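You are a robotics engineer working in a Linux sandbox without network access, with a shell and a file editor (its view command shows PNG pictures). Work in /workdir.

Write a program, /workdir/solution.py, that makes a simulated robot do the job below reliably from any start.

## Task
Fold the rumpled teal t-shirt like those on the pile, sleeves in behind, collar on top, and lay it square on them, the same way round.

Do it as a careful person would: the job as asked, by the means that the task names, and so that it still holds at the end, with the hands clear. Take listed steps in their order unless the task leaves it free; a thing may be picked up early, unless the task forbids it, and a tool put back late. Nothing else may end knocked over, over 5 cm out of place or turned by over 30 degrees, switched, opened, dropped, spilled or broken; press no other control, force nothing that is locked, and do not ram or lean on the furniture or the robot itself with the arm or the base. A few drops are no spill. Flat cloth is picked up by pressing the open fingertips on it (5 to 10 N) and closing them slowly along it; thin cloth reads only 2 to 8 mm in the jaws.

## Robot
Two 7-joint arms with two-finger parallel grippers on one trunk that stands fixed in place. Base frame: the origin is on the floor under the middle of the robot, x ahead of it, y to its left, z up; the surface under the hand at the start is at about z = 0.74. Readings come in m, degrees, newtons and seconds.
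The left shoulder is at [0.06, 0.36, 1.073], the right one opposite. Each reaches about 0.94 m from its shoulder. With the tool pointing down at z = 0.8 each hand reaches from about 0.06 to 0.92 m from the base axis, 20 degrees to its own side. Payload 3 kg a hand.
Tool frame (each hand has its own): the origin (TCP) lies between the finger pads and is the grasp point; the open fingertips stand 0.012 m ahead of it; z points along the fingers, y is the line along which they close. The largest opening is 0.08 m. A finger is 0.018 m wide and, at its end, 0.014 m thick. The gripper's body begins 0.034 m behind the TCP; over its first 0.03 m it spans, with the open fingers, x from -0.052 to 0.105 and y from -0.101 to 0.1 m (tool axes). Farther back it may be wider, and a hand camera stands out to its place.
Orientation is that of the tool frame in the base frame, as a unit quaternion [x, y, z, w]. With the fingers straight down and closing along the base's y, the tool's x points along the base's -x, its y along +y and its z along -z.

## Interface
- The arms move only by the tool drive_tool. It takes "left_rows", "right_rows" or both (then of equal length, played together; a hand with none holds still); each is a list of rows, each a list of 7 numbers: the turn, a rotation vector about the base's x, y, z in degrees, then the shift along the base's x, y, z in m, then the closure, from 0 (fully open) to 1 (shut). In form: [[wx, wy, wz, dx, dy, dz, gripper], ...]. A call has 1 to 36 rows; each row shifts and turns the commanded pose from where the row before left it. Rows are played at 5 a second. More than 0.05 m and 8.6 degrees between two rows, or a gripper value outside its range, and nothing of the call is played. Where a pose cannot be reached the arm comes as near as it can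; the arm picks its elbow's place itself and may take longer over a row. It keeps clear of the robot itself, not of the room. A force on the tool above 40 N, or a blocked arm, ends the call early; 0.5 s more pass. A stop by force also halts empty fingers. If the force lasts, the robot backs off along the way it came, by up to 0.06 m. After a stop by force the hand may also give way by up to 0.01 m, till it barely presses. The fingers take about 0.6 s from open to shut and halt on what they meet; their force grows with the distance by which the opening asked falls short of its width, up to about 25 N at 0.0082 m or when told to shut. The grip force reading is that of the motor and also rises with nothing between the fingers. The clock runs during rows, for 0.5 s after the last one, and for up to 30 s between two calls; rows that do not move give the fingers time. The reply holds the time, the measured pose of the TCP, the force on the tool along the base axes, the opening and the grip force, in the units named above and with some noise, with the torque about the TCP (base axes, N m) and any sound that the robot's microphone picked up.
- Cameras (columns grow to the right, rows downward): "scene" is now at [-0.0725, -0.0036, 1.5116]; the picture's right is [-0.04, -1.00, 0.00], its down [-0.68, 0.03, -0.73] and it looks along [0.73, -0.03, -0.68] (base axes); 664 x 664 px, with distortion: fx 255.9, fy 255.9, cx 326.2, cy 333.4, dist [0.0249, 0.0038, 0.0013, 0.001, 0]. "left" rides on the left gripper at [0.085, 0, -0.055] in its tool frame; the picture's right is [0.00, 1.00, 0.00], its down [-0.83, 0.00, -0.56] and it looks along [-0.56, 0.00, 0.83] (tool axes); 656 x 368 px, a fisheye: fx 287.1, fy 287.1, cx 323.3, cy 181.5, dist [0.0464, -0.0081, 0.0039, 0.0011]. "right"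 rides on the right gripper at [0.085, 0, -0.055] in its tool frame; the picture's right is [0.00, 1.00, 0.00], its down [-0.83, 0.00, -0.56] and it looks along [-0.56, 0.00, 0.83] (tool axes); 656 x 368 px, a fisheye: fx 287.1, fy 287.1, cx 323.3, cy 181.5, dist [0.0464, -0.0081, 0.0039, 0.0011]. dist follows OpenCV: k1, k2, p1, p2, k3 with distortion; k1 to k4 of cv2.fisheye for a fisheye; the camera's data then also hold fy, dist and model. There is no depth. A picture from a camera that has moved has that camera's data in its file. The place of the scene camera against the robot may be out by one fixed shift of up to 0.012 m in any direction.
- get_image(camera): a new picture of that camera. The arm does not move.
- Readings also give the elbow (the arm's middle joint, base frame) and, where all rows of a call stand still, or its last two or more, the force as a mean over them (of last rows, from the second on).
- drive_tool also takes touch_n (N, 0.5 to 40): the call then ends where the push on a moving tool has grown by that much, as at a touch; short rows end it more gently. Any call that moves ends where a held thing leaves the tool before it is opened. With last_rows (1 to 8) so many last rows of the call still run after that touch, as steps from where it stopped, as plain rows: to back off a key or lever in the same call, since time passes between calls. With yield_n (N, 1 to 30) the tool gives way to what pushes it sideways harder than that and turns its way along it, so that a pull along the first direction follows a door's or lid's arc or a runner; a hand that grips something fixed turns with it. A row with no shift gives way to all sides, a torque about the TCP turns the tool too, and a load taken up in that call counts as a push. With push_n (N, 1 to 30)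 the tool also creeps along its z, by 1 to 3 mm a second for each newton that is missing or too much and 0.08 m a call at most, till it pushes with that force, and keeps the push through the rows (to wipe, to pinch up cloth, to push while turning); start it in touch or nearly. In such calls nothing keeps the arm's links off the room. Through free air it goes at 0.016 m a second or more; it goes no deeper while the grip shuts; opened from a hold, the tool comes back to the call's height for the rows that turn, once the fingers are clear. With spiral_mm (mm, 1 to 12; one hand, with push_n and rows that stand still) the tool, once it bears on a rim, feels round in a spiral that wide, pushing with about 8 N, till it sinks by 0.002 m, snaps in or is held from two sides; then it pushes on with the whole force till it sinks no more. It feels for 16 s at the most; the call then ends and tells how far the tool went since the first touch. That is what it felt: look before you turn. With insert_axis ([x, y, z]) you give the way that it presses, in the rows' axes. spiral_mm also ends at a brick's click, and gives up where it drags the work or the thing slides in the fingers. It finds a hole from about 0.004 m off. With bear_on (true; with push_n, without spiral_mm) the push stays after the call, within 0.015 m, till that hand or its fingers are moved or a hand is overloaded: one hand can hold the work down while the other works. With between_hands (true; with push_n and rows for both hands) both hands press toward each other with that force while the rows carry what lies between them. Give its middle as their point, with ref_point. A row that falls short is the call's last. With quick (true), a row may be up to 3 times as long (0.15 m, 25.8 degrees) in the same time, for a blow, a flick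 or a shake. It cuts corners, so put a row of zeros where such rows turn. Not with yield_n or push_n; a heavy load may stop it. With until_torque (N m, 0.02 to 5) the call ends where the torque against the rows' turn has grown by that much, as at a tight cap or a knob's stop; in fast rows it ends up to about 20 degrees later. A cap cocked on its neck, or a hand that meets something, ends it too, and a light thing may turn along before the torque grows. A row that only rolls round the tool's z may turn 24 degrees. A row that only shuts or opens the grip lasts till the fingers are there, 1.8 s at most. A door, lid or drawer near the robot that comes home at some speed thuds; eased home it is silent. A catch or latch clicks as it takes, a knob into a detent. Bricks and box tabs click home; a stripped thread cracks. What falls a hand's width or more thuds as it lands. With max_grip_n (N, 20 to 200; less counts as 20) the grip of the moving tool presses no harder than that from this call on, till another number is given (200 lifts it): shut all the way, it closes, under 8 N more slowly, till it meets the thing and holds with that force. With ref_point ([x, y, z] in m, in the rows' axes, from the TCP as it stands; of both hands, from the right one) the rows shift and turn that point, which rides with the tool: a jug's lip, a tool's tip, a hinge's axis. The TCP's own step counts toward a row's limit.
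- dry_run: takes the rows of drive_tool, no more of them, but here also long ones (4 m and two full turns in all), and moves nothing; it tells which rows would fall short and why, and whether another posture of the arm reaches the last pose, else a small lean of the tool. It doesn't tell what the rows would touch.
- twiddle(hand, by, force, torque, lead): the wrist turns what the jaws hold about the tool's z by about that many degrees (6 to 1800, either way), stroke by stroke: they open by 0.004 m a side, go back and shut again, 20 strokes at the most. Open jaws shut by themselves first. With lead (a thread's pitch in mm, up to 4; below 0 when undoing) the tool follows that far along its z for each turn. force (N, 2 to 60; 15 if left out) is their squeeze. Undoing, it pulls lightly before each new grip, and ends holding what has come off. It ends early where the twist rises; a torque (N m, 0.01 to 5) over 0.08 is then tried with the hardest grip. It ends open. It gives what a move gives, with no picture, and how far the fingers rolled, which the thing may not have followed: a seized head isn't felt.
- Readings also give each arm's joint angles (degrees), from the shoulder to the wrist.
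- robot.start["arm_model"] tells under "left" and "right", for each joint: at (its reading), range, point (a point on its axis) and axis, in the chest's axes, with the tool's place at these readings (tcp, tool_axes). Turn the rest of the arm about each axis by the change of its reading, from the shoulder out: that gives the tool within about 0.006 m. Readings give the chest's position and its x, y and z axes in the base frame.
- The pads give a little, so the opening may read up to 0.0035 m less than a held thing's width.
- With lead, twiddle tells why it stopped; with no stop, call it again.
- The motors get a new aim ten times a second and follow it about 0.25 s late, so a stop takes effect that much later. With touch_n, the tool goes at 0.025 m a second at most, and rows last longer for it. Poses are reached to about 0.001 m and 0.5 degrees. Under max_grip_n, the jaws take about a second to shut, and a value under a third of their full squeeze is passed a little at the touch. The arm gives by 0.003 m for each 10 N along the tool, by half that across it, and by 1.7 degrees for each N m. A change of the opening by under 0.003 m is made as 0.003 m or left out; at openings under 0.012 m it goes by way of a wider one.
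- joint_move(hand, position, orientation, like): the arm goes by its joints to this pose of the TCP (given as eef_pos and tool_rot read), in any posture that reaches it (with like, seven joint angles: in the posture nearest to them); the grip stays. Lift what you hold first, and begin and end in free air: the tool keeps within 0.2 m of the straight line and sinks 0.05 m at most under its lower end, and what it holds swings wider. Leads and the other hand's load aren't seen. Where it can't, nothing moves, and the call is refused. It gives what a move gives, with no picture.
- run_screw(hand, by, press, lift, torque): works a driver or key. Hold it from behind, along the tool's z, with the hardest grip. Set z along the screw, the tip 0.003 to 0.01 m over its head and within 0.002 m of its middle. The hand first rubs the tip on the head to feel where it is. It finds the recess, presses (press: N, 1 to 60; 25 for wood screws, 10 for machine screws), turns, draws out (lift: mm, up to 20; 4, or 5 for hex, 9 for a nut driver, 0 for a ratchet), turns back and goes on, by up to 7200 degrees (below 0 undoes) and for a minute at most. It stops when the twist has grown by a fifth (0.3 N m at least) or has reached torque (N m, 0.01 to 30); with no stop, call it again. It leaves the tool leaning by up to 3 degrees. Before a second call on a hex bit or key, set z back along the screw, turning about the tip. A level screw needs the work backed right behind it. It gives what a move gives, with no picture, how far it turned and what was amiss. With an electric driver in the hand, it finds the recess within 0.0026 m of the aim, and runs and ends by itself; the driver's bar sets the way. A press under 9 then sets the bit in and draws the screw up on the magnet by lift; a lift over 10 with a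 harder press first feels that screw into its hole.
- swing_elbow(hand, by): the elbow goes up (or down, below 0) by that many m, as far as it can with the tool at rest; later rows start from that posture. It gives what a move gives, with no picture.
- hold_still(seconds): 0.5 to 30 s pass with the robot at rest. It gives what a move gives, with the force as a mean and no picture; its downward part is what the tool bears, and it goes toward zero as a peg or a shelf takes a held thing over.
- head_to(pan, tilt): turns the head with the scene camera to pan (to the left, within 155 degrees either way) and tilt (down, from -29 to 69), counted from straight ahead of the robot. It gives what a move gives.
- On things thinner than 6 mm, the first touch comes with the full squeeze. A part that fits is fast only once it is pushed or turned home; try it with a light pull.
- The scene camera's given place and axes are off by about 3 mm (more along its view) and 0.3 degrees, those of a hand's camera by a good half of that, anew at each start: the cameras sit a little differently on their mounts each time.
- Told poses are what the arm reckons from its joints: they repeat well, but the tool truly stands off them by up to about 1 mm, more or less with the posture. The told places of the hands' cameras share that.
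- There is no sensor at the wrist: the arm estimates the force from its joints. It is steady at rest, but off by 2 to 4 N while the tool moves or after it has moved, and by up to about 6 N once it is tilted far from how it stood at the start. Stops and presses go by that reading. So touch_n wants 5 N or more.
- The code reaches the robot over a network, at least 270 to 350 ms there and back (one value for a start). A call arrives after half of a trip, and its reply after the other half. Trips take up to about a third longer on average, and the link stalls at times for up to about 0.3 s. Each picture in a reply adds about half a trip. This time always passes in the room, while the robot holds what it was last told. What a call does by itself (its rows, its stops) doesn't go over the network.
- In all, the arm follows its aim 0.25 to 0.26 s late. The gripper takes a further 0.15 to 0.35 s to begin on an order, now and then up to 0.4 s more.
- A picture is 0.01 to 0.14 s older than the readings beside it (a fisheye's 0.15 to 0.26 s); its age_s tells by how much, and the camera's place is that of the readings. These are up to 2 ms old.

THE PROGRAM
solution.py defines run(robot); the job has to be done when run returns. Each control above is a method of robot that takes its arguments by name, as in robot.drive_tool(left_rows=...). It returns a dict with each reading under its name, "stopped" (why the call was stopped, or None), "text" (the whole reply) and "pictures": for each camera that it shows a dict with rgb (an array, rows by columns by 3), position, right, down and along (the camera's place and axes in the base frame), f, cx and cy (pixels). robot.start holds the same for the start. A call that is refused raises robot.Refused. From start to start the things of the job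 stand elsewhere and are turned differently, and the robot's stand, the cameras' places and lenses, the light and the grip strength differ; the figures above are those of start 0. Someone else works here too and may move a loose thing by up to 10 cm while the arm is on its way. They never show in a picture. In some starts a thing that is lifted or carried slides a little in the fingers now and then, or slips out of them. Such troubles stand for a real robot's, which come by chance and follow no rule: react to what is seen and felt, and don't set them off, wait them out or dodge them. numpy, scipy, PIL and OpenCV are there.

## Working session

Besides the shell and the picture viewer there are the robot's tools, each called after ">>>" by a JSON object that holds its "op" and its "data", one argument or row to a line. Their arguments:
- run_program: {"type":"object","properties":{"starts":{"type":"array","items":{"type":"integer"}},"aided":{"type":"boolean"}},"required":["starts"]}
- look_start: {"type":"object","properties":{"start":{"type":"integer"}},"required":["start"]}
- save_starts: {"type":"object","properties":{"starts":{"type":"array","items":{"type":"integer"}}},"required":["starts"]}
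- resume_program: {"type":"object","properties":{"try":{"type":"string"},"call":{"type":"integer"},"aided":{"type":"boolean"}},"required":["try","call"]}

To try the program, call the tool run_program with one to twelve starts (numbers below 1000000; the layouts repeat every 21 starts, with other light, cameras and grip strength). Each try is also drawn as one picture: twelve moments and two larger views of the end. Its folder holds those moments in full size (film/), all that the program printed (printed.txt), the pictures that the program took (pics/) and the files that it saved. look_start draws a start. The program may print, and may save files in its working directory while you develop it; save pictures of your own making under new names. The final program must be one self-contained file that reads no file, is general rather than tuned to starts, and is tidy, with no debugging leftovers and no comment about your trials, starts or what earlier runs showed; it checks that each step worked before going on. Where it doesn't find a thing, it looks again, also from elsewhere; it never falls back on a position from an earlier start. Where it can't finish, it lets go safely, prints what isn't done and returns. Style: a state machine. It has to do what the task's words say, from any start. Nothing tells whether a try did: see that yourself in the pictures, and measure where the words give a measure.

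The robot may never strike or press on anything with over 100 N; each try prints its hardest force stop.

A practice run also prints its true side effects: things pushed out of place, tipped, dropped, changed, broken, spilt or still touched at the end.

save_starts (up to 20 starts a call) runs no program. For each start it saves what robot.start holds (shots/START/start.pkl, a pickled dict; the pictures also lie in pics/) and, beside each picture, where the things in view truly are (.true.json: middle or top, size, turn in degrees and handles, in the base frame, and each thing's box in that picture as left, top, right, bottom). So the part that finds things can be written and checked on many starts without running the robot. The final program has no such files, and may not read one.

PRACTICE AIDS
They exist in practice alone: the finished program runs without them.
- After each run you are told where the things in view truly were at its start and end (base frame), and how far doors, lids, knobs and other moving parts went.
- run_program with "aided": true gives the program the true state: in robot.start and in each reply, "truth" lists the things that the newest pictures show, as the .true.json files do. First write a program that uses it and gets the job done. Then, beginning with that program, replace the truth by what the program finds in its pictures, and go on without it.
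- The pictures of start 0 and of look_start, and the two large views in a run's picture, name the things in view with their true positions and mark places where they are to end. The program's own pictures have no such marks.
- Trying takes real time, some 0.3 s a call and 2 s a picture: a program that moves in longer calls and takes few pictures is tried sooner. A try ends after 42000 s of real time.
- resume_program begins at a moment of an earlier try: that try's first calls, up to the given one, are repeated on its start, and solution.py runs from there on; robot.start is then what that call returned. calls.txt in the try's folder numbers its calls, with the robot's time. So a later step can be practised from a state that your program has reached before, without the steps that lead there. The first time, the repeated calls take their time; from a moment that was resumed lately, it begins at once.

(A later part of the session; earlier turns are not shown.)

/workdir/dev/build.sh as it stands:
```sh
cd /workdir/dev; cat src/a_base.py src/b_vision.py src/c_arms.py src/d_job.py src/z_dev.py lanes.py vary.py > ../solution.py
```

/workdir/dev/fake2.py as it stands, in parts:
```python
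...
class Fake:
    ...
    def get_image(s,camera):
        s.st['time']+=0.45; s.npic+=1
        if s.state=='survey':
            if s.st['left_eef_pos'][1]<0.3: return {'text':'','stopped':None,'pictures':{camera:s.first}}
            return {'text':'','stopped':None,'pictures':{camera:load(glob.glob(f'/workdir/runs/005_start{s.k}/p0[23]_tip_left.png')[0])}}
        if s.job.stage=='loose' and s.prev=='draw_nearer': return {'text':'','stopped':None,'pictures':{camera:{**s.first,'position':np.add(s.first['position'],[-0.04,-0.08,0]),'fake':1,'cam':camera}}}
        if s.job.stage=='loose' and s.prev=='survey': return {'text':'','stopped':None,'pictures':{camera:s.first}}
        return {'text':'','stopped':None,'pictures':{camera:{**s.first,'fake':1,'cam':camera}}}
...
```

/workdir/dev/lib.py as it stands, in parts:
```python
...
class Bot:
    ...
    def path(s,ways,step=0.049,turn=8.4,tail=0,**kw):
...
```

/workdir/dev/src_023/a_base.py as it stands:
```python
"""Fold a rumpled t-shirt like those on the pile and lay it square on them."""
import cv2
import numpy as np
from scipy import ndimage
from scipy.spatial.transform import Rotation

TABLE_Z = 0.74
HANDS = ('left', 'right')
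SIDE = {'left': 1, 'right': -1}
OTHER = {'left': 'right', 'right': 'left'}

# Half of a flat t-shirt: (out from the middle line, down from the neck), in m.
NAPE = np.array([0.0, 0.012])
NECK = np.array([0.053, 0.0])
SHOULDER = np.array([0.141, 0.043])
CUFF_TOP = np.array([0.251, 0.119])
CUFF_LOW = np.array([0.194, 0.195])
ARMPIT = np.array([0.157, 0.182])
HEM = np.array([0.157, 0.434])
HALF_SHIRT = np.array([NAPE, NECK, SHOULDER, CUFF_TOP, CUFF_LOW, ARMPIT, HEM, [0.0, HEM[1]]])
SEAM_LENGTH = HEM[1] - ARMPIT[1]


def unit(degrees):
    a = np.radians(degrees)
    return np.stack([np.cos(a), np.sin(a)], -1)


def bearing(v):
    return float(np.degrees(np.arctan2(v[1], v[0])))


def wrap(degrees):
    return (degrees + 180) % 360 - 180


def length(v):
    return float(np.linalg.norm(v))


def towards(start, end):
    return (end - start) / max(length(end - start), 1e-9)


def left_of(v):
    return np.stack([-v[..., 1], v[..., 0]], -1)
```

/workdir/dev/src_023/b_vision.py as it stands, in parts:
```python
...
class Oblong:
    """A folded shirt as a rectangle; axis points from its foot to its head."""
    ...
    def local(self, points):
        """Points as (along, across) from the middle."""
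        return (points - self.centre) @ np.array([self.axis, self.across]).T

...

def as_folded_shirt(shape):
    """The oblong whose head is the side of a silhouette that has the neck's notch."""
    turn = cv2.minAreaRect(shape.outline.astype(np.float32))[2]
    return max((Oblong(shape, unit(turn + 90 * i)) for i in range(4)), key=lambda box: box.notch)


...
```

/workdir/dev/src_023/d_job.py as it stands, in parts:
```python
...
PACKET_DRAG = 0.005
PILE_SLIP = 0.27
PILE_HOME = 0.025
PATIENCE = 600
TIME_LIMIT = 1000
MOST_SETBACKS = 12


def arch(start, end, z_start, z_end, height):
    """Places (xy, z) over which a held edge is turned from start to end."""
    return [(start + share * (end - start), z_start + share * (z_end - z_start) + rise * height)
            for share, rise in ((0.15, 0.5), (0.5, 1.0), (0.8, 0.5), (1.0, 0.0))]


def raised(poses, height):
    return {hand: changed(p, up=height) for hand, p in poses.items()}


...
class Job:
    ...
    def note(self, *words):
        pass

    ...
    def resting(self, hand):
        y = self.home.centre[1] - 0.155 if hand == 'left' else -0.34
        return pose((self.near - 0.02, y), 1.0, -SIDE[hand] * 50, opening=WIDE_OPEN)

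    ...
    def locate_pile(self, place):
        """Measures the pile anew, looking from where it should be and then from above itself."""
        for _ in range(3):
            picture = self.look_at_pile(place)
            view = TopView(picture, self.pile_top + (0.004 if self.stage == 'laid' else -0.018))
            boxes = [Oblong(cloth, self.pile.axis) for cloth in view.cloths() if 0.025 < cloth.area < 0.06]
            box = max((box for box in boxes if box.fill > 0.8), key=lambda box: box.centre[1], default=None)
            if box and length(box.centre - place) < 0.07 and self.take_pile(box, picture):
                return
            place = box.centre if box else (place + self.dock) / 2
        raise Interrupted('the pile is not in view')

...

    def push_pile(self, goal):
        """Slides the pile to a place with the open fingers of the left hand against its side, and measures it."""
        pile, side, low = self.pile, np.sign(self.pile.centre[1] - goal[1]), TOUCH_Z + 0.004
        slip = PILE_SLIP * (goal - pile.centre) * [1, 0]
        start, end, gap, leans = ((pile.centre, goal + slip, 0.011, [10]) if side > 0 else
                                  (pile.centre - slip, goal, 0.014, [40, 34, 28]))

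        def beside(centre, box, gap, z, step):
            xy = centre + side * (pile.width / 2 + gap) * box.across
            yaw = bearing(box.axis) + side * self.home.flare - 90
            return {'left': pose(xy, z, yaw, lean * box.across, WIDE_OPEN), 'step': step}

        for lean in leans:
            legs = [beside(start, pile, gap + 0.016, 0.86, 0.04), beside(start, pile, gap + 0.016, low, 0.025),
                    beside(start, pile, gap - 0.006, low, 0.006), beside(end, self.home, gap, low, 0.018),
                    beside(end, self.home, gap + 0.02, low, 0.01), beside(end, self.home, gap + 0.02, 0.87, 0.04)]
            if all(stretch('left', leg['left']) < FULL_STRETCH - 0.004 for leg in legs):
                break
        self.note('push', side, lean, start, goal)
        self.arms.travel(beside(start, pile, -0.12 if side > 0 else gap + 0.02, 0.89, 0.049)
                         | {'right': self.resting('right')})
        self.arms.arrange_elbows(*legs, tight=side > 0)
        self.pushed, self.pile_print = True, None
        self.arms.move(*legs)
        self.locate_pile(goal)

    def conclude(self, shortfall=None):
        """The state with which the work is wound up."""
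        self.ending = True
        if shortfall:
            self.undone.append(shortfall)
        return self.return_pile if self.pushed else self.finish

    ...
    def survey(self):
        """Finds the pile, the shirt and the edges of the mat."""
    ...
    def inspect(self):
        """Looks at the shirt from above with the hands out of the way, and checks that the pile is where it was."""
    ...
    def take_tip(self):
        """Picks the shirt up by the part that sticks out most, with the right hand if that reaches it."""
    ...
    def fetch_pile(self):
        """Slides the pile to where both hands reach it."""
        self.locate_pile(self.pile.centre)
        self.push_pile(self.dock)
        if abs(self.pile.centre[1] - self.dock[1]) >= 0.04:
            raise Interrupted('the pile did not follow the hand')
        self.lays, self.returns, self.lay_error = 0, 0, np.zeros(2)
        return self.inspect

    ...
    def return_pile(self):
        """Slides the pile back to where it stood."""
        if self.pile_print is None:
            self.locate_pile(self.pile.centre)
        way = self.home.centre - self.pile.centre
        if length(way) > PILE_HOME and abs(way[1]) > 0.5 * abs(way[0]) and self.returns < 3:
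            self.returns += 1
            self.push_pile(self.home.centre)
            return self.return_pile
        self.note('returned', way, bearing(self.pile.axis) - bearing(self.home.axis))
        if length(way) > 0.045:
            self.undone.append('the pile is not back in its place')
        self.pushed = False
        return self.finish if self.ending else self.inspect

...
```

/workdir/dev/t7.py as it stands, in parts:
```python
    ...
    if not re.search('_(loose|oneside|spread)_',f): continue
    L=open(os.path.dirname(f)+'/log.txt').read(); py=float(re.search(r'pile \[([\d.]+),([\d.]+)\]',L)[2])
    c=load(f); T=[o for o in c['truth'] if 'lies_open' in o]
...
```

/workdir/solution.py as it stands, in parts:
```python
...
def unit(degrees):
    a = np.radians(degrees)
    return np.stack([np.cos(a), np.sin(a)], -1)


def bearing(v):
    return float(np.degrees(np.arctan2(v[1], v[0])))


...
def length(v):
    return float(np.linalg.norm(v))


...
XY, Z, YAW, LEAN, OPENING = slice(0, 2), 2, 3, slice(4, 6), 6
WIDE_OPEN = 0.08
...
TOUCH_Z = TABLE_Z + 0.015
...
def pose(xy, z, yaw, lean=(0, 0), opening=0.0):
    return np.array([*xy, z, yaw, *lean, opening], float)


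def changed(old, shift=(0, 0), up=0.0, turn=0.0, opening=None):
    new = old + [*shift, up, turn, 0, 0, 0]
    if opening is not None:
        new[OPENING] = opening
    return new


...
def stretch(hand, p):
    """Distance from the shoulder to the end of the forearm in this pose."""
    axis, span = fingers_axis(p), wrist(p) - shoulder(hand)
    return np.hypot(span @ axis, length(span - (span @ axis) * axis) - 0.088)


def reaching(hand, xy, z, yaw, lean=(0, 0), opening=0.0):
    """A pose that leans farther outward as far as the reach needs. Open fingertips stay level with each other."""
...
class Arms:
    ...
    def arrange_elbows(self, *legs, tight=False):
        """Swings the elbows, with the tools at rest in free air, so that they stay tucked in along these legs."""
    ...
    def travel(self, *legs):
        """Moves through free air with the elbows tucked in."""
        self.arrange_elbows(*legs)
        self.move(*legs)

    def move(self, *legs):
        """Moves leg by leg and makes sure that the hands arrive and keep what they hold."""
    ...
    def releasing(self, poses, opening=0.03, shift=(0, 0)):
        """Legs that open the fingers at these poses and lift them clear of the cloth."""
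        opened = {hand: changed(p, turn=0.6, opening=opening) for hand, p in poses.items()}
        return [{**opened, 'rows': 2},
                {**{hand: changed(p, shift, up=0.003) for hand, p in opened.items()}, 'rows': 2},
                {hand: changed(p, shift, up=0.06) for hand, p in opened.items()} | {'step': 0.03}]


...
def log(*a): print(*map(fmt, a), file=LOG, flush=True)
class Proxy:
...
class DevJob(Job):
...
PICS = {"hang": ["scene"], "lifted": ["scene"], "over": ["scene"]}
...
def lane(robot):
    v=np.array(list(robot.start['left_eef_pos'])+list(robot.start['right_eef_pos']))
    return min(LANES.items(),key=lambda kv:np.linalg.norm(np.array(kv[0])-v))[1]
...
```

```bash
cd /workdir/dev; cp -r src src_024; python3 - <<'E'
import re
p='src/d_job.py'; s=open(p).read()
a=s.index("    def push_pile(self, goal):"); b=s.index("    def conclude(self")
s=s[:a]+'''    def push_pile(self, edge, course):
        """Slides the pile with the open fingers of the left hand against one edge, and measures it afterwards.

        The course lists where the pile's middle shall be and how it shall be turned."""
        inward, yaw, lean, gap, low = PILE_EDGES[edge]
        depth = (self.home.length if edge == 'foot' else self.home.width) / 2 + gap

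        def beside(centre, turn, back, z, step):
            turn -= self.home.flare * inward / 90
            normal = unit(turn + inward)
            return {'left': pose(centre - (depth + back) * normal, z, turn + yaw, lean * normal, WIDE_OPEN), 'step': step}

        first, last = course[0], course[-1]
        legs = [beside(*first, 0.016, 0.86, 0.04), beside(*first, 0.016, low, 0.025), beside(*first, -0.006, low, 0.006),
                *(beside(*place, 0, low, 0.018) for place in course[1:]),
                beside(*last, 0.02, low, 0.01), beside(*last, 0.02, 0.87, 0.04)]
        self.note('push', edge, first, last, max(stretch('left', leg['left']) for leg in legs))
        self.arms.travel(beside(*first, -0.13 if edge == 'left' else 0.02, 0.89, 0.049) | {'right': self.resting('right')})
        self.arms.arrange_elbows(*legs, tight=edge == 'left')
        self.pushed, self.pile_print = True, None
        self.arms.move(*legs)
        self.locate_pile(last[0])

    def course_home(self):
        """An S-bend on which the pile goes home, always straight ahead of the fingers on its right edge."""
        start, way = self.pile.centre, self.home.centre - self.pile.centre
        first, last = bearing(self.pile.axis), bearing(self.home.axis) + END_TURN
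        slant = np.clip(STEER * (bearing(way) - 90 - 0.15 * (first + last)) / 0.7, -25, 25)
        shares = np.linspace(0, 1, int(length(way) / 0.05) + 3)
        turns = np.interp(shares, [0, 0.3, 0.7, 1], [first, slant, slant, last])
        steps = unit((turns[1:] + turns[:-1]) / 2 + 90) * length(way) * shares[1]
        centres = start + np.cumsum([[0, 0], *steps + (way - steps.sum(0)) * shares[1]], 0)
        levers = np.interp(shares, [0, 0.3, 0.7, 1], LEVERS) * slant / 25
        return list(zip(centres + levers[:, None] * unit(turns), turns))

'''+s[b:]
s=s.replace('''        self.push_pile(self.dock)
''','''        slip = PILE_SLIP * (self.dock - self.pile.centre) * [1, 0]
        self.push_pile('left', [(self.pile.centre, bearing(self.pile.axis)), (self.dock + slip, bearing(self.home.axis))])
''')
s=s.replace('''        if length(way) > PILE_HOME and abs(way[1]) > 0.5 * abs(way[0]) and self.returns < 3:
            self.returns += 1
            self.push_pile(self.home.centre)
            return self.return_pile
''','''        ahead, leftward = -self.home.local(self.pile.centre)
        if max(ahead, leftward) > PILE_HOME and self.returns < 5:
            self.returns += 1
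            turn, home_turn = bearing(self.pile.axis), bearing(self.home.axis)
            if leftward > 0.08:
                self.push_pile('right', self.course_home())
            else:
                edge, step = ('foot', ahead * self.home.axis) if ahead > leftward else ('right', leftward * self.home.across)
                self.push_pile(edge, [(self.pile.centre, turn), (self.pile.centre + step, home_turn)])
            return self.return_pile
''')
s=s.replace("PILE_HOME = 0.025\n","""PILE_HOME = 0.02
STEER = 1.0
END_TURN = 0
LEVERS = (0.03, 0.015, 0, -0.015)

# For a push on each edge of the pile: its bearing and the hand's yaw against the pile's axis, the lean along the
# push, the gap from the edge to the TCP, and the height at which the fingertips meet the lowest shirt squarely.
PILE_EDGES = {'left': (-90, -90, -10, 0.011, TOUCH_Z + 0.004), 'right': (90, -90, 26, 0.012, TOUCH_Z + 0.002),
              'foot': (0, 0, 20, 0.012, TOUCH_Z + 0.003)}
""")
s=s.replace("boxes = [Oblong(cloth, self.pile.axis) for cloth","boxes = [squared_up(cloth, self.home.axis) for cloth")
open(p,'w').write(s)
p='src/b_vision.py'; s=open(p).read()
s=s.replace('''def as_folded_shirt(shape):
    """The oblong whose head is the side of a silhouette that has the neck's notch."""
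    turn = cv2.minAreaRect(shape.outline.astype(np.float32))[2]
    return max((Oblong(shape, unit(turn + 90 * i)) for i in range(4)), key=lambda box: box.notch)
''','''def edge_normals(shape):
    return unit(cv2.minAreaRect(shape.outline.astype(np.float32))[2] + 90 * np.arange(4))


def squared_up(shape, axis):
    """The oblong whose head is the side of a silhouette that faces along an axis."""
    return Oblong(shape, max(edge_normals(shape), key=lambda normal: normal @ axis))


def as_folded_shirt(shape):
    """The oblong whose head is the side of a silhouette that has the neck's notch."""
    return max((Oblong(shape, normal) for normal in edge_normals(shape)), key=lambda box: box.notch)
''')
open(p,'w').write(s)
E
cat > e13.py <<'E'
def run(robot):
    k = lane(robot); job = DevJob(Proxy(robot)); job.survey(); arms = job.arms; PICS.clear()
    job.inspect(); job.take_tip(); h = job.lead; a = arms.aim[h]
    end = {h: reaching(h, np.array([job.near + 0.2, job.right + 0.1]), 0.8, a[YAW])}
    arms.move({h: changed(a, up=0.08)}, raised(end, 0.33), end, *arms.releasing(end), {'right': job.resting('right')})
    def truth():
        R = robot.get_image(camera='left'); t = R['truth']; t = t['things'] if isinstance(t, dict) else t
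        return [(np.array(o['centre'][:2]) - job.home.centre, o['yaw'] + 90, o.get('tilt')) for o in t if 'folded' in o['name']]
    V = [(1.0, 0, (0.03, 0.015, 0, -0.015)), (0.7, 0, (0.03, 0.02, 0.01, 0)), (1.0, -6, (0.03, 0.02, 0.01, 0)), (0.4, 0, (0.06, 0.04, 0.02, 0))]
    j = {2: 0, 7: 1, 9: 2, 10: 3, 0: 2, 1: 0}[k]
    for i in range(4):
        try:
            job.pushed = False; h0 = job.home; job.pushed = True
            job.fetch_pile(); log('FETCHED', truth())
            v = V[(i + j) % 4]; globals().update(STEER=v[0], END_TURN=v[1], LEVERS=v[2]); log('VARIANT', v)
            while job.return_pile() == job.return_pile: log('RESULT', truth())
        except Exception as e: log('EXC', traceback.format_exc()); break
E
sh build.sh; python3 fake2.py /workdir/solution.py 0 1 2 7 2>&1 | tail -30; sed -n 1,60p fake2.py | head -80
```

```text
   1 return_pile PILE left [   0.607    0.153    0.757 -100.708    4.831   25.547    0.   ]
The shirt lies folded on the pile.
1 time 287 cpu 12.6 finish [('fold_far_side', 'l', 0), ('inspect', 'r', 0), ('fetch_pile', 'l', -9), ('fetch_pile', 'l', -53), ('fetch_pile', 'l', 4)] 
      fetch_pile (0.033, [0.29, 0.42], [0.73, 0.51, 1.05], 11)
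      return_pile (0.034, [0.3, 0.41], [0.75, 0.51, 1.05], 2)
   2 fold_in_half CLOSE  0.071 [   0.7     0.18    0.84 -180.    -10.     -0.      0.  ] [ 0.56  0.18  0.84  0.   30.    0.    0.  ]
   2 return_pile PILE left [   0.605    0.09     0.757 -101.039    4.978   25.519    0.   ]
The shirt lies folded on the pile.
2 time 274 cpu 11.3 finish [('survey', 'l', -28), ('take_tip', 'l', 1), ('take_side', 'l', -8), ('fold_in_half', 'r', -49), ('fetch_pile', 'l', -22), ('fetch_pile', 'l', -53), ('fetch_pile', 'l', 4), ('lay_on_pile', 'l', -22), ('return_pile', 'l', -25)] 
      inspect (0.033, [0.08, 0.37], [0.5, 0.28, 1.0], -16)
      trail (0.023, [0.0, 0.38], [0.42, 0.28, 1.0], -5)
      spread (0.023, [0.32, 0.33], [0.68, 0.26, 0.79], 3)
      take_side (0.019, [0.37, 0.33], [0.82, 0.25, 0.83], 8)
      fold_far_side (0.019, [0.37, 0.33], [0.82, 0.25, 0.83], 8)
      fold_in_half (0.017, [0.34, 0.33], [0.7, 0.25, 0.8], 6)
      fetch_pile (0.02, [0.31, 0.33], [0.74, 0.41, 0.89], -18)
      lay_on_pile (0.034, [0.3, 0.32], [0.79, 0.22, 1.02], -7)
      return_pile (0.03, [0.31, 0.32], [0.75, 0.41, 1.05], -35)
      finish (0.015, [0.09, 0.39], [0.5, 0.28, 1.0], -31)
   7 fold_in_half CLOSE  0.065 [   0.73    0.19    0.84 -180.    -10.     -0.      0.  ] [ 0.6   0.19  0.84  0.   30.    0.    0.  ]
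   7 return_pile PILE left [   0.638    0.091    0.757 -101.168    5.036   25.508    0.   ]
The shirt lies folded on the pile.
7 time 296 cpu 12.8 finish [('survey', 'l', -46), ('take_tip', 'l', 1), ('trail', 'l', 0), ('fold_in_half', 'l', -25), ('fold_in_half', 'r', -45), ('fetch_pile', 'l', -50), ('fetch_pile', 'l', -5), ('lay_on_pile', 'l', -22), ('return_pile', 'l', -55)] 
      trail (0.029, [0.38, 0.32], [0.85, 0.27, 0.8], -3)
      spread (0.027, [0.36, 0.32], [0.85, 0.27, 0.9], -3)
      take_side (0.02, [0.37, 0.33], [0.83, 0.25, 0.83], 7)
      fold_far_side (0.02, [0.37, 0.33], [0.83, 0.25, 0.83], 7)
      fold_in_half (0.033, [0.35, 0.32], [0.73, 0.27, 0.8], -1)
      fetch_pile (0.015, [0.38, 0.33], [0.79, 0.56, 0.76], -44)
      return_pile (0.024, [0.36, 0.32], [0.8, 0.41, 1.05], -60)
"""kinematic stand-in with scripted silhouettes: crashes, row limits, reach, clearances"""
import numpy; numpy.set_printoptions(suppress=True,linewidth=200)
import pickle,sys,numpy as np,os,json,glob,cv2,time
from scipy.spatial.transform import Rotation as Rot
sys.path.insert(0,'/workdir/dev')
from cam import load
from ik import Arm
ARM={h:Arm(h) for h in('left','right')}
SRC=sys.argv[1]
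class Fake:
    class Refused(Exception): pass
    def __init__(s,k,ns):
        s.ns=ns; s.k=k
        s.start=pickle.load(open(f'/workdir/shots/{k}/start.pkl','rb')); s.st=dict(s.start); s.st['stopped']=None; s.st['text']='time:'
        s.first=load(glob.glob(f'/workdir/runs/005_start{k}/p01*.png')[0]); s.npic=0; s.rel={}; s.job=None; s.said=set(); s.gap={}; s.swings=[]
        s.yaw={h:0.0 for h in ('left','right')}
    def dry_run(s,**kw):
        s.st['time']+=.35; ok=True; ns=s.ns; Q={h:np.radians(s.st[h+'_joint angles']) for h in ARM}
        cur={h:[np.array(s.st[h+'_eef_pos']),Rot.from_quat(s.st[h+'_tool_rot'])] for h in ARM}
        for h in ARM:
            rows=kw.get(h+'_rows') or []; assert len(rows)<=36 and sum(np.linalg.norm(r[3:6]) for r in rows)<4 and sum(np.linalg.norm(r[:3]) for r in rows)<720
            for r in rows:
                cur[h][0]=cur[h][0]+r[3:6]; cur[h][1]=Rot.from_rotvec(r[:3],degrees=True)*cur[h][1]
                Q[h]=ARM[h].step(Q[h],cur[h][0],cur[h][1].as_matrix(),it=8)
                if np.linalg.norm(ARM[h].fk(Q[h])[0]-cur[h][0])>0.004: ok=False
        return {'text':'every row is in reach' if ok else 'short','stopped':None}
    def joint_move(s,hand,position,orientation,like):
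        q=ARM[hand].step(np.radians(like),np.array(position),Rot.from_quat(orientation).as_matrix(),it=30)
        s.st[hand+'_joint angles']=np.degrees(q).tolist(); s.st[hand+'_elbow']=ARM[hand].fk(q)[2][3].tolist(); s.st['time']+=2; s.swings.append((s.state,hand[0],round(np.degrees(q[2])))); s.st['stopped']=None
        return dict(s.st)
    def hold_still(s,seconds): s.st['time']+=seconds+.35; return dict(s.st)
    def get_image(s,camera):
        s.st['time']+=0.45; s.npic+=1
        if s.state=='survey':
            if s.st['left_eef_pos'][1]<0.3: return {'text':'','stopped':None,'pictures':{camera:s.first}}
            return {'text':'','stopped':None,'pictures':{camera:load(glob.glob(f'/workdir/runs/005_start{s.k}/p0[23]_tip_left.png')[0])}}
        if s.job.stage=='loose' and s.prev=='draw_nearer': return {'text':'','stopped':None,'pictures':{camera:{**s.first,'position':np.add(s.first['position'],[-0.04,-0.08,0]),'fake':1,'cam':camera}}}
        if s.job.stage=='loose' and s.prev=='survey': return {'text':'','stopped':None,'pictures':{camera:s.first}}
        return {'text':'','stopped':None,'pictures':{camera:{**s.first,'fake':1,'cam':camera}}}
    def warn(s,what,*a):
        key=(what,s.state,a[0])
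        if key not in s.said: s.said.add(key); print('  ',s.k,s.state,what,*a)
    def drive_tool(s,**kw):
        ns=s.ns; J=s.job; cur={}
        for h in ('left','right'): cur[h]=[np.array(s.st[h+'_eef_pos']),Rot.from_quat(s.st[h+'_tool_rot'])]
        n=len(kw.get('left_rows') or kw['right_rows']); assert 1<=n<=36; stop=None
        for i in range(n):
            P={}
            for h in cur:
                rows=kw.get(h+'_rows')
                if rows:
                    assert len(rows)==n; r=rows[i]
                    assert np.linalg.norm(r[:3])<=8.6 and np.linalg.norm(r[3:6])<=0.05 and 0<=r[6]<=1,r
                    cur[h][0]=cur[h][0]+r[3:6]; cur[h][1]=Rot.from_rotvec(r[:3],degrees=True)*cur[h][1]
                    if s.st[h+'_grip_width']<0.0061 and r[6]<0.99: s.rel[h]=cur[h][0][:2].copy()
                    s.st[h+'_grip_width']=max(0.006,0.08*(1-r[6]))
                p,R=cur[h]
                if 'touch_n' in kw and i==5 and p[2]>1: stop='the force changed by as much'
                if 'touch_n' in kw and p[2]<0.755 and rows: p[2]=0.755; stop='the force changed by as much'
                ax=R.apply([0,0,1]); lean=np.degrees(np.arccos(min(1,-ax[2])))*ax[:2]/max(1e-9,np.linalg.norm(ax[:2]))
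```

```bash
cd /workdir/dev; cat src/a_base.py src/b_vision.py src/c_arms.py src/d_job.py src/z_dev.py lanes.py vary.py e13.py > ../solution.py; python3 -c "import ast;ast.parse(open('/workdir/solution.py').read())"
```

```text
(no output)
```

>>> {"op": "run_program", "data": {
  "starts": [1,2,7,9,10],
  "aided": true
}}

```text
start 1: the program ran to its end; ended at 215 s after 81 calls; force stops 0; side effects: none; picture: runs/025_start1/film.png
truly, at the start (base frame, m): teal school t-shirt middle [0.69, 0.098, 0.766], its own corners (two of the hem, then the upper outer ends) [[0.703, 0.085, 0.741], [0.696, 0.151, 0.741], [0.691, 0.193, 0.745], [0.72, 0.004, 0.741]], the middle of its top edge [0.737, 0.203, 0.741], 24% lying open; suede brush middle [0.533, -0.325, 0.76], turned 0.0 degrees; dubbin pot middle [0.483, -0.42, 0.762], turned -80.0 degrees; bootlace box middle [0.583, -0.42, 0.755], turned -5.0 degrees; label feeder middle [0.744, -0.39, 0.777], turned -90.0 degrees
truly, at the end (base frame, m): teal school t-shirt middle [0.701, -0.083, 0.775], its own corners (two of the hem, then the upper outer ends) [[0.702, -0.17, 0.742], [0.709, -0.032, 0.741], [0.707, -0.003, 0.75], [0.705, -0.126, 0.791]], the middle of its top edge [0.757, -0.111, 0.766], 17% lying open; suede brush middle [0.533, -0.325, 0.76], turned 0.0 degrees; dubbin pot middle [0.483, -0.42, 0.762], turned -80.0 degrees; bootlace box middle [0.583, -0.42, 0.755], turned -5.0 degrees; folded school t-shirt middle [0.743, 0.536, 0.771], turned -90.0 degrees; folded school t-shirt middle [0.749, 0.542, 0.75], turned -90.0 degrees; label feeder middle [0.744, -0.39, 0.777], turned -90.0 degrees; small brown carton left bottom flap middle [0.49, -0.595, 0.748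], turned to 0.0 degrees (shut 90.0, open 0.0); small brown carton left wall middle [0.573, -0.595, 0.748], turned to 2.0 degrees (shut 90.0, open 0.0); small brown carton front bottom flap middle [0.486, -0.63, 0.742], turned to 0.0 degrees (shut 90.0, open 0.0); small brown carton left top flap middle [0.655, -0.595, 0.748], turned to 0.0 degrees (shut 90.0, open 0.0); small brown carton middle [0.573, -0.63, 0.742], turned -90.0 degrees; small brown carton front top flap middle [0.659, -0.63, 0.742], turned to 0.0 degrees (shut 90.0, open 0.0)
truly, parts that move: small brown carton left bottom flap turns from 90 (shut) to 0 (open) degrees: 0 at the start, 0 to 0 on the way, 0 at the end; small brown carton left wall turns from 90 (shut) to 0 (open) degrees: 2 at the start, 2 to 2 on the way, 2 at the end; small brown carton front bottom flap turns from 90 (shut) to 0 (open) degrees: 0 at the start, 0 to 0 on the way, 0 at the end; small brown carton left top flap turns from 90 (shut) to 0 (open) degrees: 0 at the start, 0 to 0 on the way, 0 at the end; small brown carton front top flap turns from 90 (shut) to 0 (open) degrees: 0 at the start, 0 to 0 on the way, 0 at the end

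start 2: the program ran to its end; ended at 206 s after 80 calls; force stops 0; side effects: none; picture: runs/025_start2/film.png
truly, at the start (base frame, m): teal school t-shirt middle [0.709, -0.014, 0.766], its own corners (two of the hem, then the upper outer ends) [[0.724, -0.025, 0.741], [0.707, 0.04, 0.741], [0.695, 0.08, 0.745], [0.753, -0.102, 0.741]], the middle of its top edge [0.739, 0.097, 0.741], 24% lying open; suede brush middle [0.533, -0.425, 0.76], turned 0.0 degrees; folded school t-shirt middle [0.751, 0.437, 0.771], turned -89.0 degrees; label feeder middle [0.744, -0.49, 0.777], turned -90.0 degrees; folded school t-shirt middle [0.749, 0.44, 0.75], turned -91.0 degrees; bootlace box middle [0.583, -0.52, 0.755], turned -5.0 degrees
truly, at the end (base frame, m): teal school t-shirt middle [0.705, -0.179, 0.776], its own corners (two of the hem, then the upper outer ends) [[0.703, -0.284, 0.75], [0.719, -0.139, 0.741], [0.729, -0.103, 0.747], [0.719, -0.203, 0.778]], the middle of its top edge [0.764, -0.206, 0.776], 18% lying open; suede brush middle [0.533, -0.425, 0.76], turned 0.0 degrees; folded school t-shirt middle [0.745, 0.434, 0.771], turned -90.0 degrees; dubbin pot middle [0.483, -0.52, 0.762], turned -80.0 degrees; folded school t-shirt middle [0.749, 0.44, 0.75], turned -90.0 degrees; bootlace box middle [0.583, -0.52, 0.755], turned -5.0 degrees; label feeder middle [0.744, -0.49, 0.777], turned -90.0 degrees; small brown carton left bottom flap middle [0.49, -0.695, 0.748], turned to 0.0 degrees (shut 90.0, open 0.0); small brown carton left wall middle [0.573, -0.695, 0.748], turned to 2.0 degrees (shut 90.0, open 0.0)
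truly, parts that move: small brown carton left bottom flap turns from 90 (shut) to 0 (open) degrees: 0 at the start, 0 to 0 on the way, 0 at the end; small brown carton left wall turns from 90 (shut) to 0 (open) degrees: 2 at the start, 2 to 2 on the way, 2 at the end

start 7: the program ran to its end; ended at 207 s after 83 calls; force stops 0; side effects: none; picture: runs/025_start7/film.png
truly, at the start (base frame, m): teal school t-shirt middle [0.712, -0.005, 0.766], its own corners (two of the hem, then the upper outer ends) [[0.73, -0.011, 0.741], [0.693, 0.045, 0.741], [0.669, 0.08, 0.745], [0.782, -0.075, 0.741]], the middle of its top edge [0.705, 0.11, 0.741], 24% lying open; suede brush middle [0.583, -0.425, 0.76], turned 0.0 degrees; folded school t-shirt middle [0.801, 0.437, 0.771], turned -89.0 degrees; dubbin pot middle [0.533, -0.52, 0.762], turned -80.0 degrees; bootlace box middle [0.633, -0.52, 0.755], turned -5.0 degrees; folded school t-shirt middle [0.799, 0.44, 0.75], turned -91.0 degrees; label feeder middle [0.794, -0.49, 0.777], turned -90.0 degrees
truly, at the end (base frame, m): teal school t-shirt middle [0.744, -0.19, 0.775], its own corners (two of the hem, then the upper outer ends) [[0.765, -0.293, 0.745], [0.745, -0.157, 0.741], [0.731, -0.115, 0.746], [0.76, -0.187, 0.809]], the middle of its top edge [0.818, -0.187, 0.75], 18% lying open; suede brush middle [0.583, -0.425, 0.76], turned 0.0 degrees; folded school t-shirt middle [0.809, 0.433, 0.771], turned -88.0 degrees; dubbin pot middle [0.533, -0.52, 0.762], turned -80.0 degrees; folded school t-shirt middle [0.814, 0.44, 0.75], turned -88.0 degrees; bootlace box middle [0.633, -0.52, 0.755], turned -5.0 degrees; label feeder middle [0.794, -0.49, 0.777], turned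 -90.0 degrees; small brown carton left bottom flap middle [0.54, -0.695, 0.748], turned to 0.0 degrees (shut 90.0, open 0.0); small brown carton left wall middle [0.623, -0.695, 0.748], turned to 2.0 degrees (shut 90.0, open 0.0)
truly, parts that move: small brown carton left bottom flap turns from 90 (shut) to 0 (open) degrees: 0 at the start, 0 to 0 on the way, 0 at the end; small brown carton left wall turns from 90 (shut) to 0 (open) degrees: 2 at the start, 2 to 2 on the way, 2 at the end

start 9: the program ran to its end; ended at 210 s after 81 calls; force stops 0; side effects: none; picture: runs/025_start9/film.png
truly, at the start (base frame, m): teal school t-shirt middle [0.655, 0.017, 0.766], its own corners (two of the hem, then the upper outer ends) [[0.673, 0.013, 0.741], [0.631, 0.065, 0.741], [0.604, 0.097, 0.745], [0.731, -0.046, 0.741]], the middle of its top edge [0.637, 0.131, 0.741], 24% lying open; folded school t-shirt middle [0.751, 0.437, 0.771], turned -89.0 degrees; suede brush middle [0.533, -0.425, 0.76], turned 0.0 degrees; folded school t-shirt middle [0.749, 0.44, 0.75], turned -91.0 degrees; dubbin pot middle [0.483, -0.52, 0.762], turned -80.0 degrees; bootlace box middle [0.583, -0.52, 0.755], turned -5.0 degrees
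truly, at the end (base frame, m): teal school t-shirt middle [0.7, -0.2, 0.771], its own corners (two of the hem, then the upper outer ends) [[0.713, -0.307, 0.747], [0.7, -0.143, 0.741], [0.686, -0.107, 0.751], [0.708, -0.204, 0.802]], the middle of its top edge [0.756, -0.201, 0.751], 18% lying open; suede brush middle [0.533, -0.425, 0.76], turned 0.0 degrees; folded school t-shirt middle [0.746, 0.431, 0.771], turned -89.0 degrees; dubbin pot middle [0.483, -0.52, 0.762], turned -80.0 degrees; folded school t-shirt middle [0.751, 0.438, 0.75], turned -89.0 degrees; bootlace box middle [0.583, -0.52, 0.755], turned -5.0 degrees; label feeder middle [0.744, -0.49, 0.777], turned -90.0 degrees; small brown carton left bottom flap middle [0.49, -0.695, 0.748], turned to 0.0 degrees (shut 90.0, open 0.0); small brown carton left wall middle [0.573, -0.695, 0.748], turned to 2.0 degrees (shut 90.0, open 0.0)
truly, parts that move: small brown carton left bottom flap turns from 90 (shut) to 0 (open) degrees: 0 at the start, 0 to 0 on the way, 0 at the end; small brown carton left wall turns from 90 (shut) to 0 (open) degrees: 2 at the start, 2 to 2 on the way, 2 at the end

start 10: the program ran to its end; ended at 150 s after 60 calls; force stops 0; side effects: school pile was pushed out of place; picture: runs/025_start10/film.png
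truly, at the start (base frame, m): teal school t-shirt middle [0.711, -0.034, 0.766], its own corners (two of the hem, then the upper outer ends) [[0.726, -0.045, 0.741], [0.711, 0.02, 0.741], [0.7, 0.061, 0.745], [0.753, -0.123, 0.741]], the middle of its top edge [0.744, 0.076, 0.741], 24% lying open; suede brush middle [0.583, -0.425, 0.76], turned 0.0 degrees; label feeder middle [0.794, -0.49, 0.777], turned -90.0 degrees; bootlace box middle [0.633, -0.52, 0.755], turned -5.0 degrees; dubbin pot middle [0.533, -0.52, 0.762], turned -80.0 degrees
truly, at the end (base frame, m): teal school t-shirt middle [0.753, -0.188, 0.775], its own corners (two of the hem, then the upper outer ends) [[0.77, -0.275, 0.746], [0.747, -0.146, 0.741], [0.747, -0.103, 0.745], [0.767, -0.199, 0.804]], the middle of its top edge [0.82, -0.21, 0.742], 17% lying open; folded school t-shirt middle [0.745, 0.152, 0.771], turned -65.0 degrees; folded school t-shirt middle [0.745, 0.156, 0.75], turned -66.0 degrees; suede brush middle [0.583, -0.425, 0.76], turned 0.0 degrees; dubbin pot middle [0.533, -0.52, 0.762], turned -80.0 degrees; bootlace box middle [0.633, -0.52, 0.755], turned -5.0 degrees; label feeder middle [0.794, -0.49, 0.777], turned -90.0 degrees; small brown carton left bottom flap middle [0.54, -0.695, 0.748], turned to 0.0 degrees (shut 90.0, open 0.0); small brown carton left wall middle [0.623, -0.695, 0.748], turned to 2.0 degrees (shut 90.0, open 0.0)
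truly, parts that move: small brown carton left bottom flap turns from 90 (shut) to 0 (open) degrees: 0 at the start, 0 to 0 on the way, 0 at the end; small brown carton left wall turns from 90 (shut) to 0 (open) degrees: 2 at the start, 2 to 2 on the way, 2 at the end
```

```bash
cd /workdir; grep "VARIANT\|RESULT\|FETCHED\|EXC\|stopped\|^push\|Interrupted" /workdir/runs/025_start*/log.txt | sed 's#/workdir/runs/025_start##; s#/log.txt##' | cut -c1-170 | grep -v "push left"; tail -30 runs/025_start10/log.txt | cut -c1-230
```

```text
1:FETCHED (([-0.081,-0.328] 3 0) ([-0.079,-0.322] 1 0))
1:VARIANT (1 0 (0.03 0.015 0 -0.015))
1:push right ([0.636,0.208] 3.649) ([0.761,0.537] 1.572) 0.6262
1:RESULT (([0.024,-0.001] 2 0) ([0.027,0.004] 1 0))
1:FETCHED (([-0.068,-0.329] 10 0) ([-0.066,-0.319] 9 0))
1:VARIANT (0.7 0 (0.03 0.02 0.01 0))
1:push right ([0.659,0.205] 10.47) ([0.748,0.537] 1.572) 0.6516
1:RESULT (([-0.005,-0.003] 1 0) ([-0.001,0.003] 1 0))
1:FETCHED (([-0.085,-0.328] 1 0) ([-0.08,-0.323] 1 0))
1:VARIANT (1 -6 (0.03 0.02 0.01 0))
1:push right ([0.635,0.209] 1.968) ([0.748,0.537] -4.428) 0.6037
1:RESULT (([0.018,-0.005] -5 0) ([0.021,-0.004] -5 0))
1:FETCHED (([-0.086,-0.327] 2 0) ([-0.079,-0.321] 2 0))
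1:VARIANT (0.4 0 (0.06 0.04 0.02 0))
1:push right ([0.639,0.21] 2.886) ([0.748,0.537] 1.572) 0.6133
1:RESULT (([-0.036,-0.002] 1 0) ([-0.029,0.005] 1 0))
1:push foot ([0.71,0.535] 2.38) ([0.748,0.536] 1.572) 0.4627
1:RESULT (([-0.005,-0.001] 0 0) ([0.001,0.005] 0 0))
10:FETCHED (([-0.077,-0.289] 10 0) ([-0.076,-0.278] 8 0))
10:VARIANT (0.4 0 (0.06 0.04 0.02 0))
10:push right ([0.69,0.142] 10.04) ([0.796,0.436] 1.839) 0.7091
10:RESULT (([-0.037,-0.005] 3 0) ([-0.034,0.001] 2 0))
10:push foot ([0.757,0.43] 3.529) ([0.796,0.431] 1.839) 0.4849
10:RESULT (([-0.001,-0.005] 2 0) ([0.001,-0.0] 0 0))
10:FETCHED (([-0.084,-0.285] 6 0) ([-0.081,-0.276] 5 0))
10:VARIANT (1 0 (0.03 0.015 0 -0.015))
10:push right ([0.678,0.146] 6.759) ([0.811,0.437] 1.839) 0.6876
10:RESULT (([0.024,-0.004] 2 0) ([0.028,0.003] 1 0))
10:FETCHED (([-0.051,-0.284] 25 0) ([-0.051,-0.28] 24 0))
10:VARIANT (0.7 0 (0.03 0.02 0.01 0))
10:push right ([0.724,0.143] 25.05) ([0.796,0.436] 1.839) 0.776
10:EXC Traceback (most recent call last):
10:    while job.return_pile() == job.return_pile: log('RESULT', truth())
10:    raise Interrupted(f'the {hand} hand fell short by {miss:.3f} m')
10:<run_path>.Interrupted: the left hand fell short by 0.065 m
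2:FETCHED (([-0.077,-0.288] 5 0) ([-0.076,-0.28] 3 0))
2:VARIANT (1 0 (0.03 0.015 0 -0.015))
2:push right ([0.64,0.149] 5.593) ([0.763,0.438] 1.683) 0.652
2:RESULT (([0.022,-0.005] 2 0) ([0.023,0.001] 1 0))
2:FETCHED (([-0.061,-0.289] 14 0) ([-0.06,-0.278] 13 0))
2:VARIANT (0.7 0 (0.03 0.02 0.01 0))
2:push right ([0.668,0.145] 14.26) ([0.749,0.438] 1.683) 0.7002
2:RESULT (([-0.004,-0.007] 1 0) ([-0.001,0.0] 1 0))
2:FETCHED (([-0.081,-0.286] 2 0) ([-0.077,-0.281] 2 0))
2:VARIANT (1 -6 (0.03 0.02 0.01 0))
2:push right ([0.64,0.152] 3.165) ([0.749,0.438] -4.317) 0.6426
2:RESULT (([0.015,-0.009] -5 0) ([0.017,-0.007] -5 0))
2:FETCHED (([-0.085,-0.287] 3 0) ([-0.08,-0.28] 3 0))
2:VARIANT (0.4 0 (0.06 0.04 0.02 0))
2:push right ([0.639,0.15] 4.336) ([0.749,0.438] 1.683) 0.6462
2:RESULT (([-0.032,-0.005] 1 0) ([-0.026,0.001] 1 0))
2:push foot ([0.716,0.433] 2.178) ([0.749,0.434] 1.683) 0.4407
2:RESULT (([-0.004,-0.004] 0 0) ([0.0,0.002] 0 0))
7:FETCHED (([-0.081,-0.291] 9 0) ([-0.079,-0.28] 7 0))
7:VARIANT (0.7 0 (0.03 0.02 0.01 0))
7:push right ([0.693,0.144] 9.265) ([0.798,0.438] 1.859) 0.708
7:RESULT (([-0.012,-0.005] 2 0) ([-0.009,0.001] 1 0))
7:FETCHED (([-0.094,-0.286] 2 0) ([-0.09,-0.281] 2 0))
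7:VARIANT (1 -6 (0.03 0.02 0.01 0))
7:push right ([0.672,0.15] 3.206) ([0.798,0.438] -4.141) 0.6702
7:RESULT (([0.014,-0.008] -4 0) ([0.015,-0.005] -5 0))
7:FETCHED (([-0.093,-0.288] 4 0) ([-0.09,-0.281] 3 0))
7:VARIANT (0.4 0 (0.06 0.04 0.02 0))
7:push right ([0.675,0.148] 4.757) ([0.798,0.438] 1.859) 0.6787
7:RESULT (([-0.039,-0.005] 2 0) ([-0.035,0.002] 2 0))
7:push foot ([0.759,0.434] 3.015) ([0.798,0.436] 1.859) 0.4878
7:RESULT (([-0.003,-0.003] 1 0) ([0.001,0.003] 0 0))
7:FETCHED (([-0.093,-0.289] 3 0) ([-0.088,-0.282] 2 0))
7:VARIANT (1 0 (0.03 0.015 0 -0.015))
7:push right ([0.673,0.148] 3.968) ([0.813,0.439] 1.859) 0.689
7:RESULT (([0.011,-0.005] 2 0) ([0.016,0.002] 2 0))
9:FETCHED (([-0.076,-0.288] 7 0) ([-0.074,-0.279] 5 0))
9:VARIANT (1 -6 (0.03 0.02 0.01 0))
9:push right ([0.643,0.145] 7.229) ([0.749,0.437] -4.38) 0.6601
9:RESULT (([0.021,-0.007] -5 0) ([0.02,-0.006] -5 0))
9:FETCHED (([-0.08,-0.287] 6 0) ([-0.077,-0.279] 5 0))
9:VARIANT (0.4 0 (0.06 0.04 0.02 0))
9:push right ([0.643,0.147] 6.584) ([0.749,0.437] 1.62) 0.6576
9:RESULT (([-0.027,-0.005] 2 0) ([-0.024,0.001] 1 0))
9:push foot ([0.72,0.432] 2.33) ([0.749,0.433] 1.62) 0.4411
9:RESULT (([-0.001,-0.005] 1 0) ([0.001,0.001] 0 0))
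9:FETCHED (([-0.083,-0.285] 2 0) ([-0.079,-0.28] 2 0))
9:VARIANT (1 0 (0.03 0.015 0 -0.015))
9:push right ([0.634,0.15] 3.403) ([0.764,0.438] 1.62) 0.6396
9:RESULT (([0.022,-0.005] 1 0) ([0.026,0.001] 1 0))
9:FETCHED (([-0.068,-0.29] 11 0) ([-0.065,-0.279] 11 0))
9:VARIANT (0.7 0 (0.03 0.02 0.01 0))
9:push right ([0.661,0.143] 11.94) ([0.749,0.437] 1.62) 0.6888
9:RESULT (([-0.003,-0.006] 1 0) ([0.002,0.001] 1 0))
   c48 pic p048__left (0.17)
pile [0.816,0.432] 2.48 [0.175,0.187] 0.2228 print [0.796,0.435] 0.7826
push left ([0.816,0.432] 2.48) ([0.674,0.15] 1.839) 0.6868
   c49 t=132.0 r=442 l[0.817,0.404,0.891] F[1,0,1] w80.0 r[0.551,-0.34,1.0] F[1,0,2] w79.6 q [-47,33,67,-101] [1,1,49,-48] ey 0.28   
   c50 t=140.3 r=461 l[0.665,0.272,0.871] F[2,0,0] w80.0 r[0.551,-0.34,1.0] F[-2,-1,2] w79.6 q [-54,33,50,-96] [1,1,49,-48] ey 0.17   
   c51 t=142.8 r=465 l[0.666,0.272,0.87] F[0,0,0] w80.0 r[0.551,-0.34,1.0] F[-1,-2,4] w79.6 q [-4,-11,44,-68] [1,1,49,-48] ey 0.31 joint  
   c52 t=146.1 r=470 l[0.664,0.12,1.05] F[-1,0,2] w80.0 r[0.551,-0.34,1.0] F[0,-2,4] w79.6 q [-8,6,76,18] [1,1,49,-48] ey 0.28   
   c53 pic p053__left (0.17)
pile [0.741,0.151] 25.05 [0.181,0.189] 0.225 print [0.721,0.146] 0.7826
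FETCHED (([-0.051,-0.284] 25 0) ([-0.051,-0.28] 24 0))
VARIANT (0.7 0 (0.03 0.02 0.01 0))
push right ([0.724,0.143] 25.05) ([0.796,0.436] 1.839) 0.776
   c54 t=149.6 r=479 l[0.739,0.058,0.939] F[1,-1,0] w80.0 r[0.551,-0.34,1.0] F[-1,-2,3] w79.6 q [-4,-7,101,-20] [1,1,49,-48] ey 0.21   
EXC Traceback (most recent call last):
  File "solution.py", line 1473, in run
    while job.return_pile() == job.return_pile: log('RESULT', truth())
          ~~~~~~~~~~~~~~~^^
  File "solution.py", line 1346, in return_pile
    self.push_pile('right', self.course_home())
    ~~~~~~~~~~~~~~^^^^^^^^^^^^^^^^^^^^^^^^^^^^^
  File "solution.py", line 979, in push_pile
    self.arms.travel(beside(*first, -0.13 if edge == 'left' else 0.02, 0.89, 0.049) | {'right': self.resting('right')})
    ~~~~~~~~~~~~~~~~^^^^^^^^^^^^^^^^^^^^^^^^^^^^^^^^^^^^^^^^^^^^^^^^^^^^^^^^^^^^^^^^^^^^^^^^^^^^^^^^^^^^^^^^^^^^^^^^^^^
  File "solution.py", line 573, in travel
    self.move(*legs)
    ~~~~~~~~~^^^^^^^
  File "solution.py", line 588, in move
    raise Interrupted(f'the {hand} hand fell short by {miss:.3f} m')
<run_path>.Interrupted: the left hand fell short by 0.065 m
```

```bash
cd /workdir/dev; python3 - <<'E'
p='src/d_job.py'; s=open(p).read()
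a=s.index("    def push_pile(self, edge, course):"); b=s.index("    def conclude(self")
s=s[:a]+'''    def push_pile(self, edge, goal):
        """Slides the pile toward a place with the open fingers of the left hand against one edge, and measures it."""
        inward, yaw, lean, gap, low = PILE_EDGES[edge]
        depth = (self.home.length if edge == 'foot' else self.home.width) / 2 + gap
        course = s_bend(self.pile.centre, goal, bearing(self.home.axis) + inward)

        def beside(centre, ahead, back, z, step):
            ahead -= self.home.flare * inward / 90
            xy = centre - (depth + back) * unit(ahead)
            return {'left': pose(xy, z, ahead - inward + yaw, lean * unit(ahead), WIDE_OPEN), 'step': step}

        first, last = course[0], course[-1]
        room = 0.016 + 0.1 * abs(self.pile.axis @ self.home.across)
        legs = [beside(*first, room, 0.86, 0.04), beside(*first, room, low, 0.025), beside(*first, -0.006, low, 0.006),
                *(beside(*place, 0, low, 0.018) for place in course[1:]),
                beside(*last, 0.02, low, 0.01), beside(*last, 0.02, 0.87, 0.04)]
        self.note('push', edge, first, last, max(stretch('left', leg['left']) for leg in legs))
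        self.arms.travel(beside(*first, -0.13 if edge == 'left' else room, 0.89, 0.049)
                         | {'right': self.resting('right')})
        self.arms.arrange_elbows(*legs, tight=edge == 'left')
        self.pushed, self.pile_print = True, None
        self.arms.move(*legs)
        self.locate_pile(last[0])

'''+s[b:]
s=s.replace('''        slip = PILE_SLIP * (self.dock - self.pile.centre) * [1, 0]
        self.push_pile('left', [(self.pile.centre, bearing(self.pile.axis)), (self.dock + slip, bearing(self.home.axis))])
''','''        self.push_pile('left', self.dock)
''')
a=s.index("            turn, home_turn = bearing(self.pile.axis)"); b=s.index("            return self.return_pile\n        self.note('returned'")
s=s[:a]+"            self.push_pile('foot' if ahead > leftward else 'right', self.home.centre)\n"+s[b:]
s=s.replace("""STEER = 1.0
END_TURN = 0
LEVERS = (0.03, 0.015, 0, -0.015)
""","""STEER = 1.0
LEVER = 0.03
""").replace("PILE_SLIP = 0.27\n","")
s=s.replace('''def raised(poses, height):''','''def s_bend(start, goal, straight):
    """Places (xy, bearing) along which two fingers steer a thing that only slides straight ahead of them.

    It sets out and arrives along the bearing straight. The fingers start off centre, which helps it to turn."""
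    forward, sideways = (goal - start) @ unit(straight), (goal - start) @ left_of(unit(straight))
    sideways = np.clip(sideways, -0.35 * forward, 0.35 * forward)
    way = forward * unit(straight) + sideways * left_of(unit(straight))
    slant = STEER * bearing([forward, sideways]) * min(forward / 0.25, 1)
    shares = np.linspace(0, 1, int(forward / 0.05) + 3)
    bearings = straight + slant * np.interp(shares, [0, 0.3, 0.7, 1], [0, 1, 1, 0])
    steps = unit((bearings[1:] + bearings[:-1]) / 2) * length(way) * shares[1]
    places = start + np.cumsum([[0, 0], *steps + (way - steps.sum(0)) * shares[1]], 0)
    levers = LEVER * slant / 25 * (1 - shares)
    return list(zip(places + levers[:, None] * unit(bearings - 90), bearings))


def raised(poses, height):''')
open(p,'w').write(s)
E
cat src/a_base.py src/b_vision.py src/c_arms.py src/d_job.py > /tmp/m.py; python3 - <<'E'
import sys; sys.path.insert(0,'/tmp'); from m import *
np.set_printoptions(precision=3,suppress=True)
for hx in (.751,.801):
  for hy in (.437,.487,.537):
    home=np.array([hx-.003,hy]); near=hx-.23; right=hy-.76
    y=max(right+.13,-.15)+.3; dock=np.array([max(near+.1,.665,home[0]-.32*(hy-y)),y])
    out=[]
    for edge,a,b in (('left',home,dock),('right',dock,home)):
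        inward,yaw,lean,gap,low=PILE_EDGES[edge]; c=s_bend(a,b,1.7+inward); st=[]
        for i,(xy,ah) in enumerate(c):
            ah-=1.6*inward/90
            for back,z in ((0.016,.86),(.016,low),(0,low))[0 if i==0 else 2:]:
                st.append(stretch('left',pose(xy-(.09+gap+back)*unit(ah),z,ah-inward+yaw,lean*unit(ah),.08)))
        out.append((edge,round(max(st),3),c[0][0],round(c[3][1]-inward,1)))
    print(home,dock,out)
E
```

```text
[0.748 0.437] [0.665 0.15 ] [('left', np.float64(0.644), array([0.769, 0.438]), np.float64(-16.1)), ('right', np.float64(0.643), array([0.644, 0.149]), np.float64(-16.1))]
[0.748 0.487] [0.665 0.157] [('left', np.float64(0.655), array([0.767, 0.488]), np.float64(-14.1)), ('right', np.float64(0.641), array([0.646, 0.156]), np.float64(-14.1))]
[0.748 0.537] [0.665 0.207] [('left', np.float64(0.67), array([0.767, 0.538]), np.float64(-14.1)), ('right', np.float64(0.614), array([0.646, 0.206]), np.float64(-14.1))]
[0.798 0.437] [0.706 0.15 ] [('left', np.float64(0.694), array([0.821, 0.438]), np.float64(-17.6)), ('right', np.float64(0.675), array([0.683, 0.149]), np.float64(-17.6))]
[0.798 0.487] [0.692 0.157] [('left', np.float64(0.706), array([0.821, 0.488]), np.float64(-17.6)), ('right', np.float64(0.664), array([0.669, 0.156]), np.float64(-17.6))]
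[0.798 0.537] [0.692 0.207] [('left', np.float64(0.721), array([0.821, 0.538]), np.float64(-17.6)), ('right', np.float64(0.662), array([0.669, 0.206]), np.float64(-17.6))]
```

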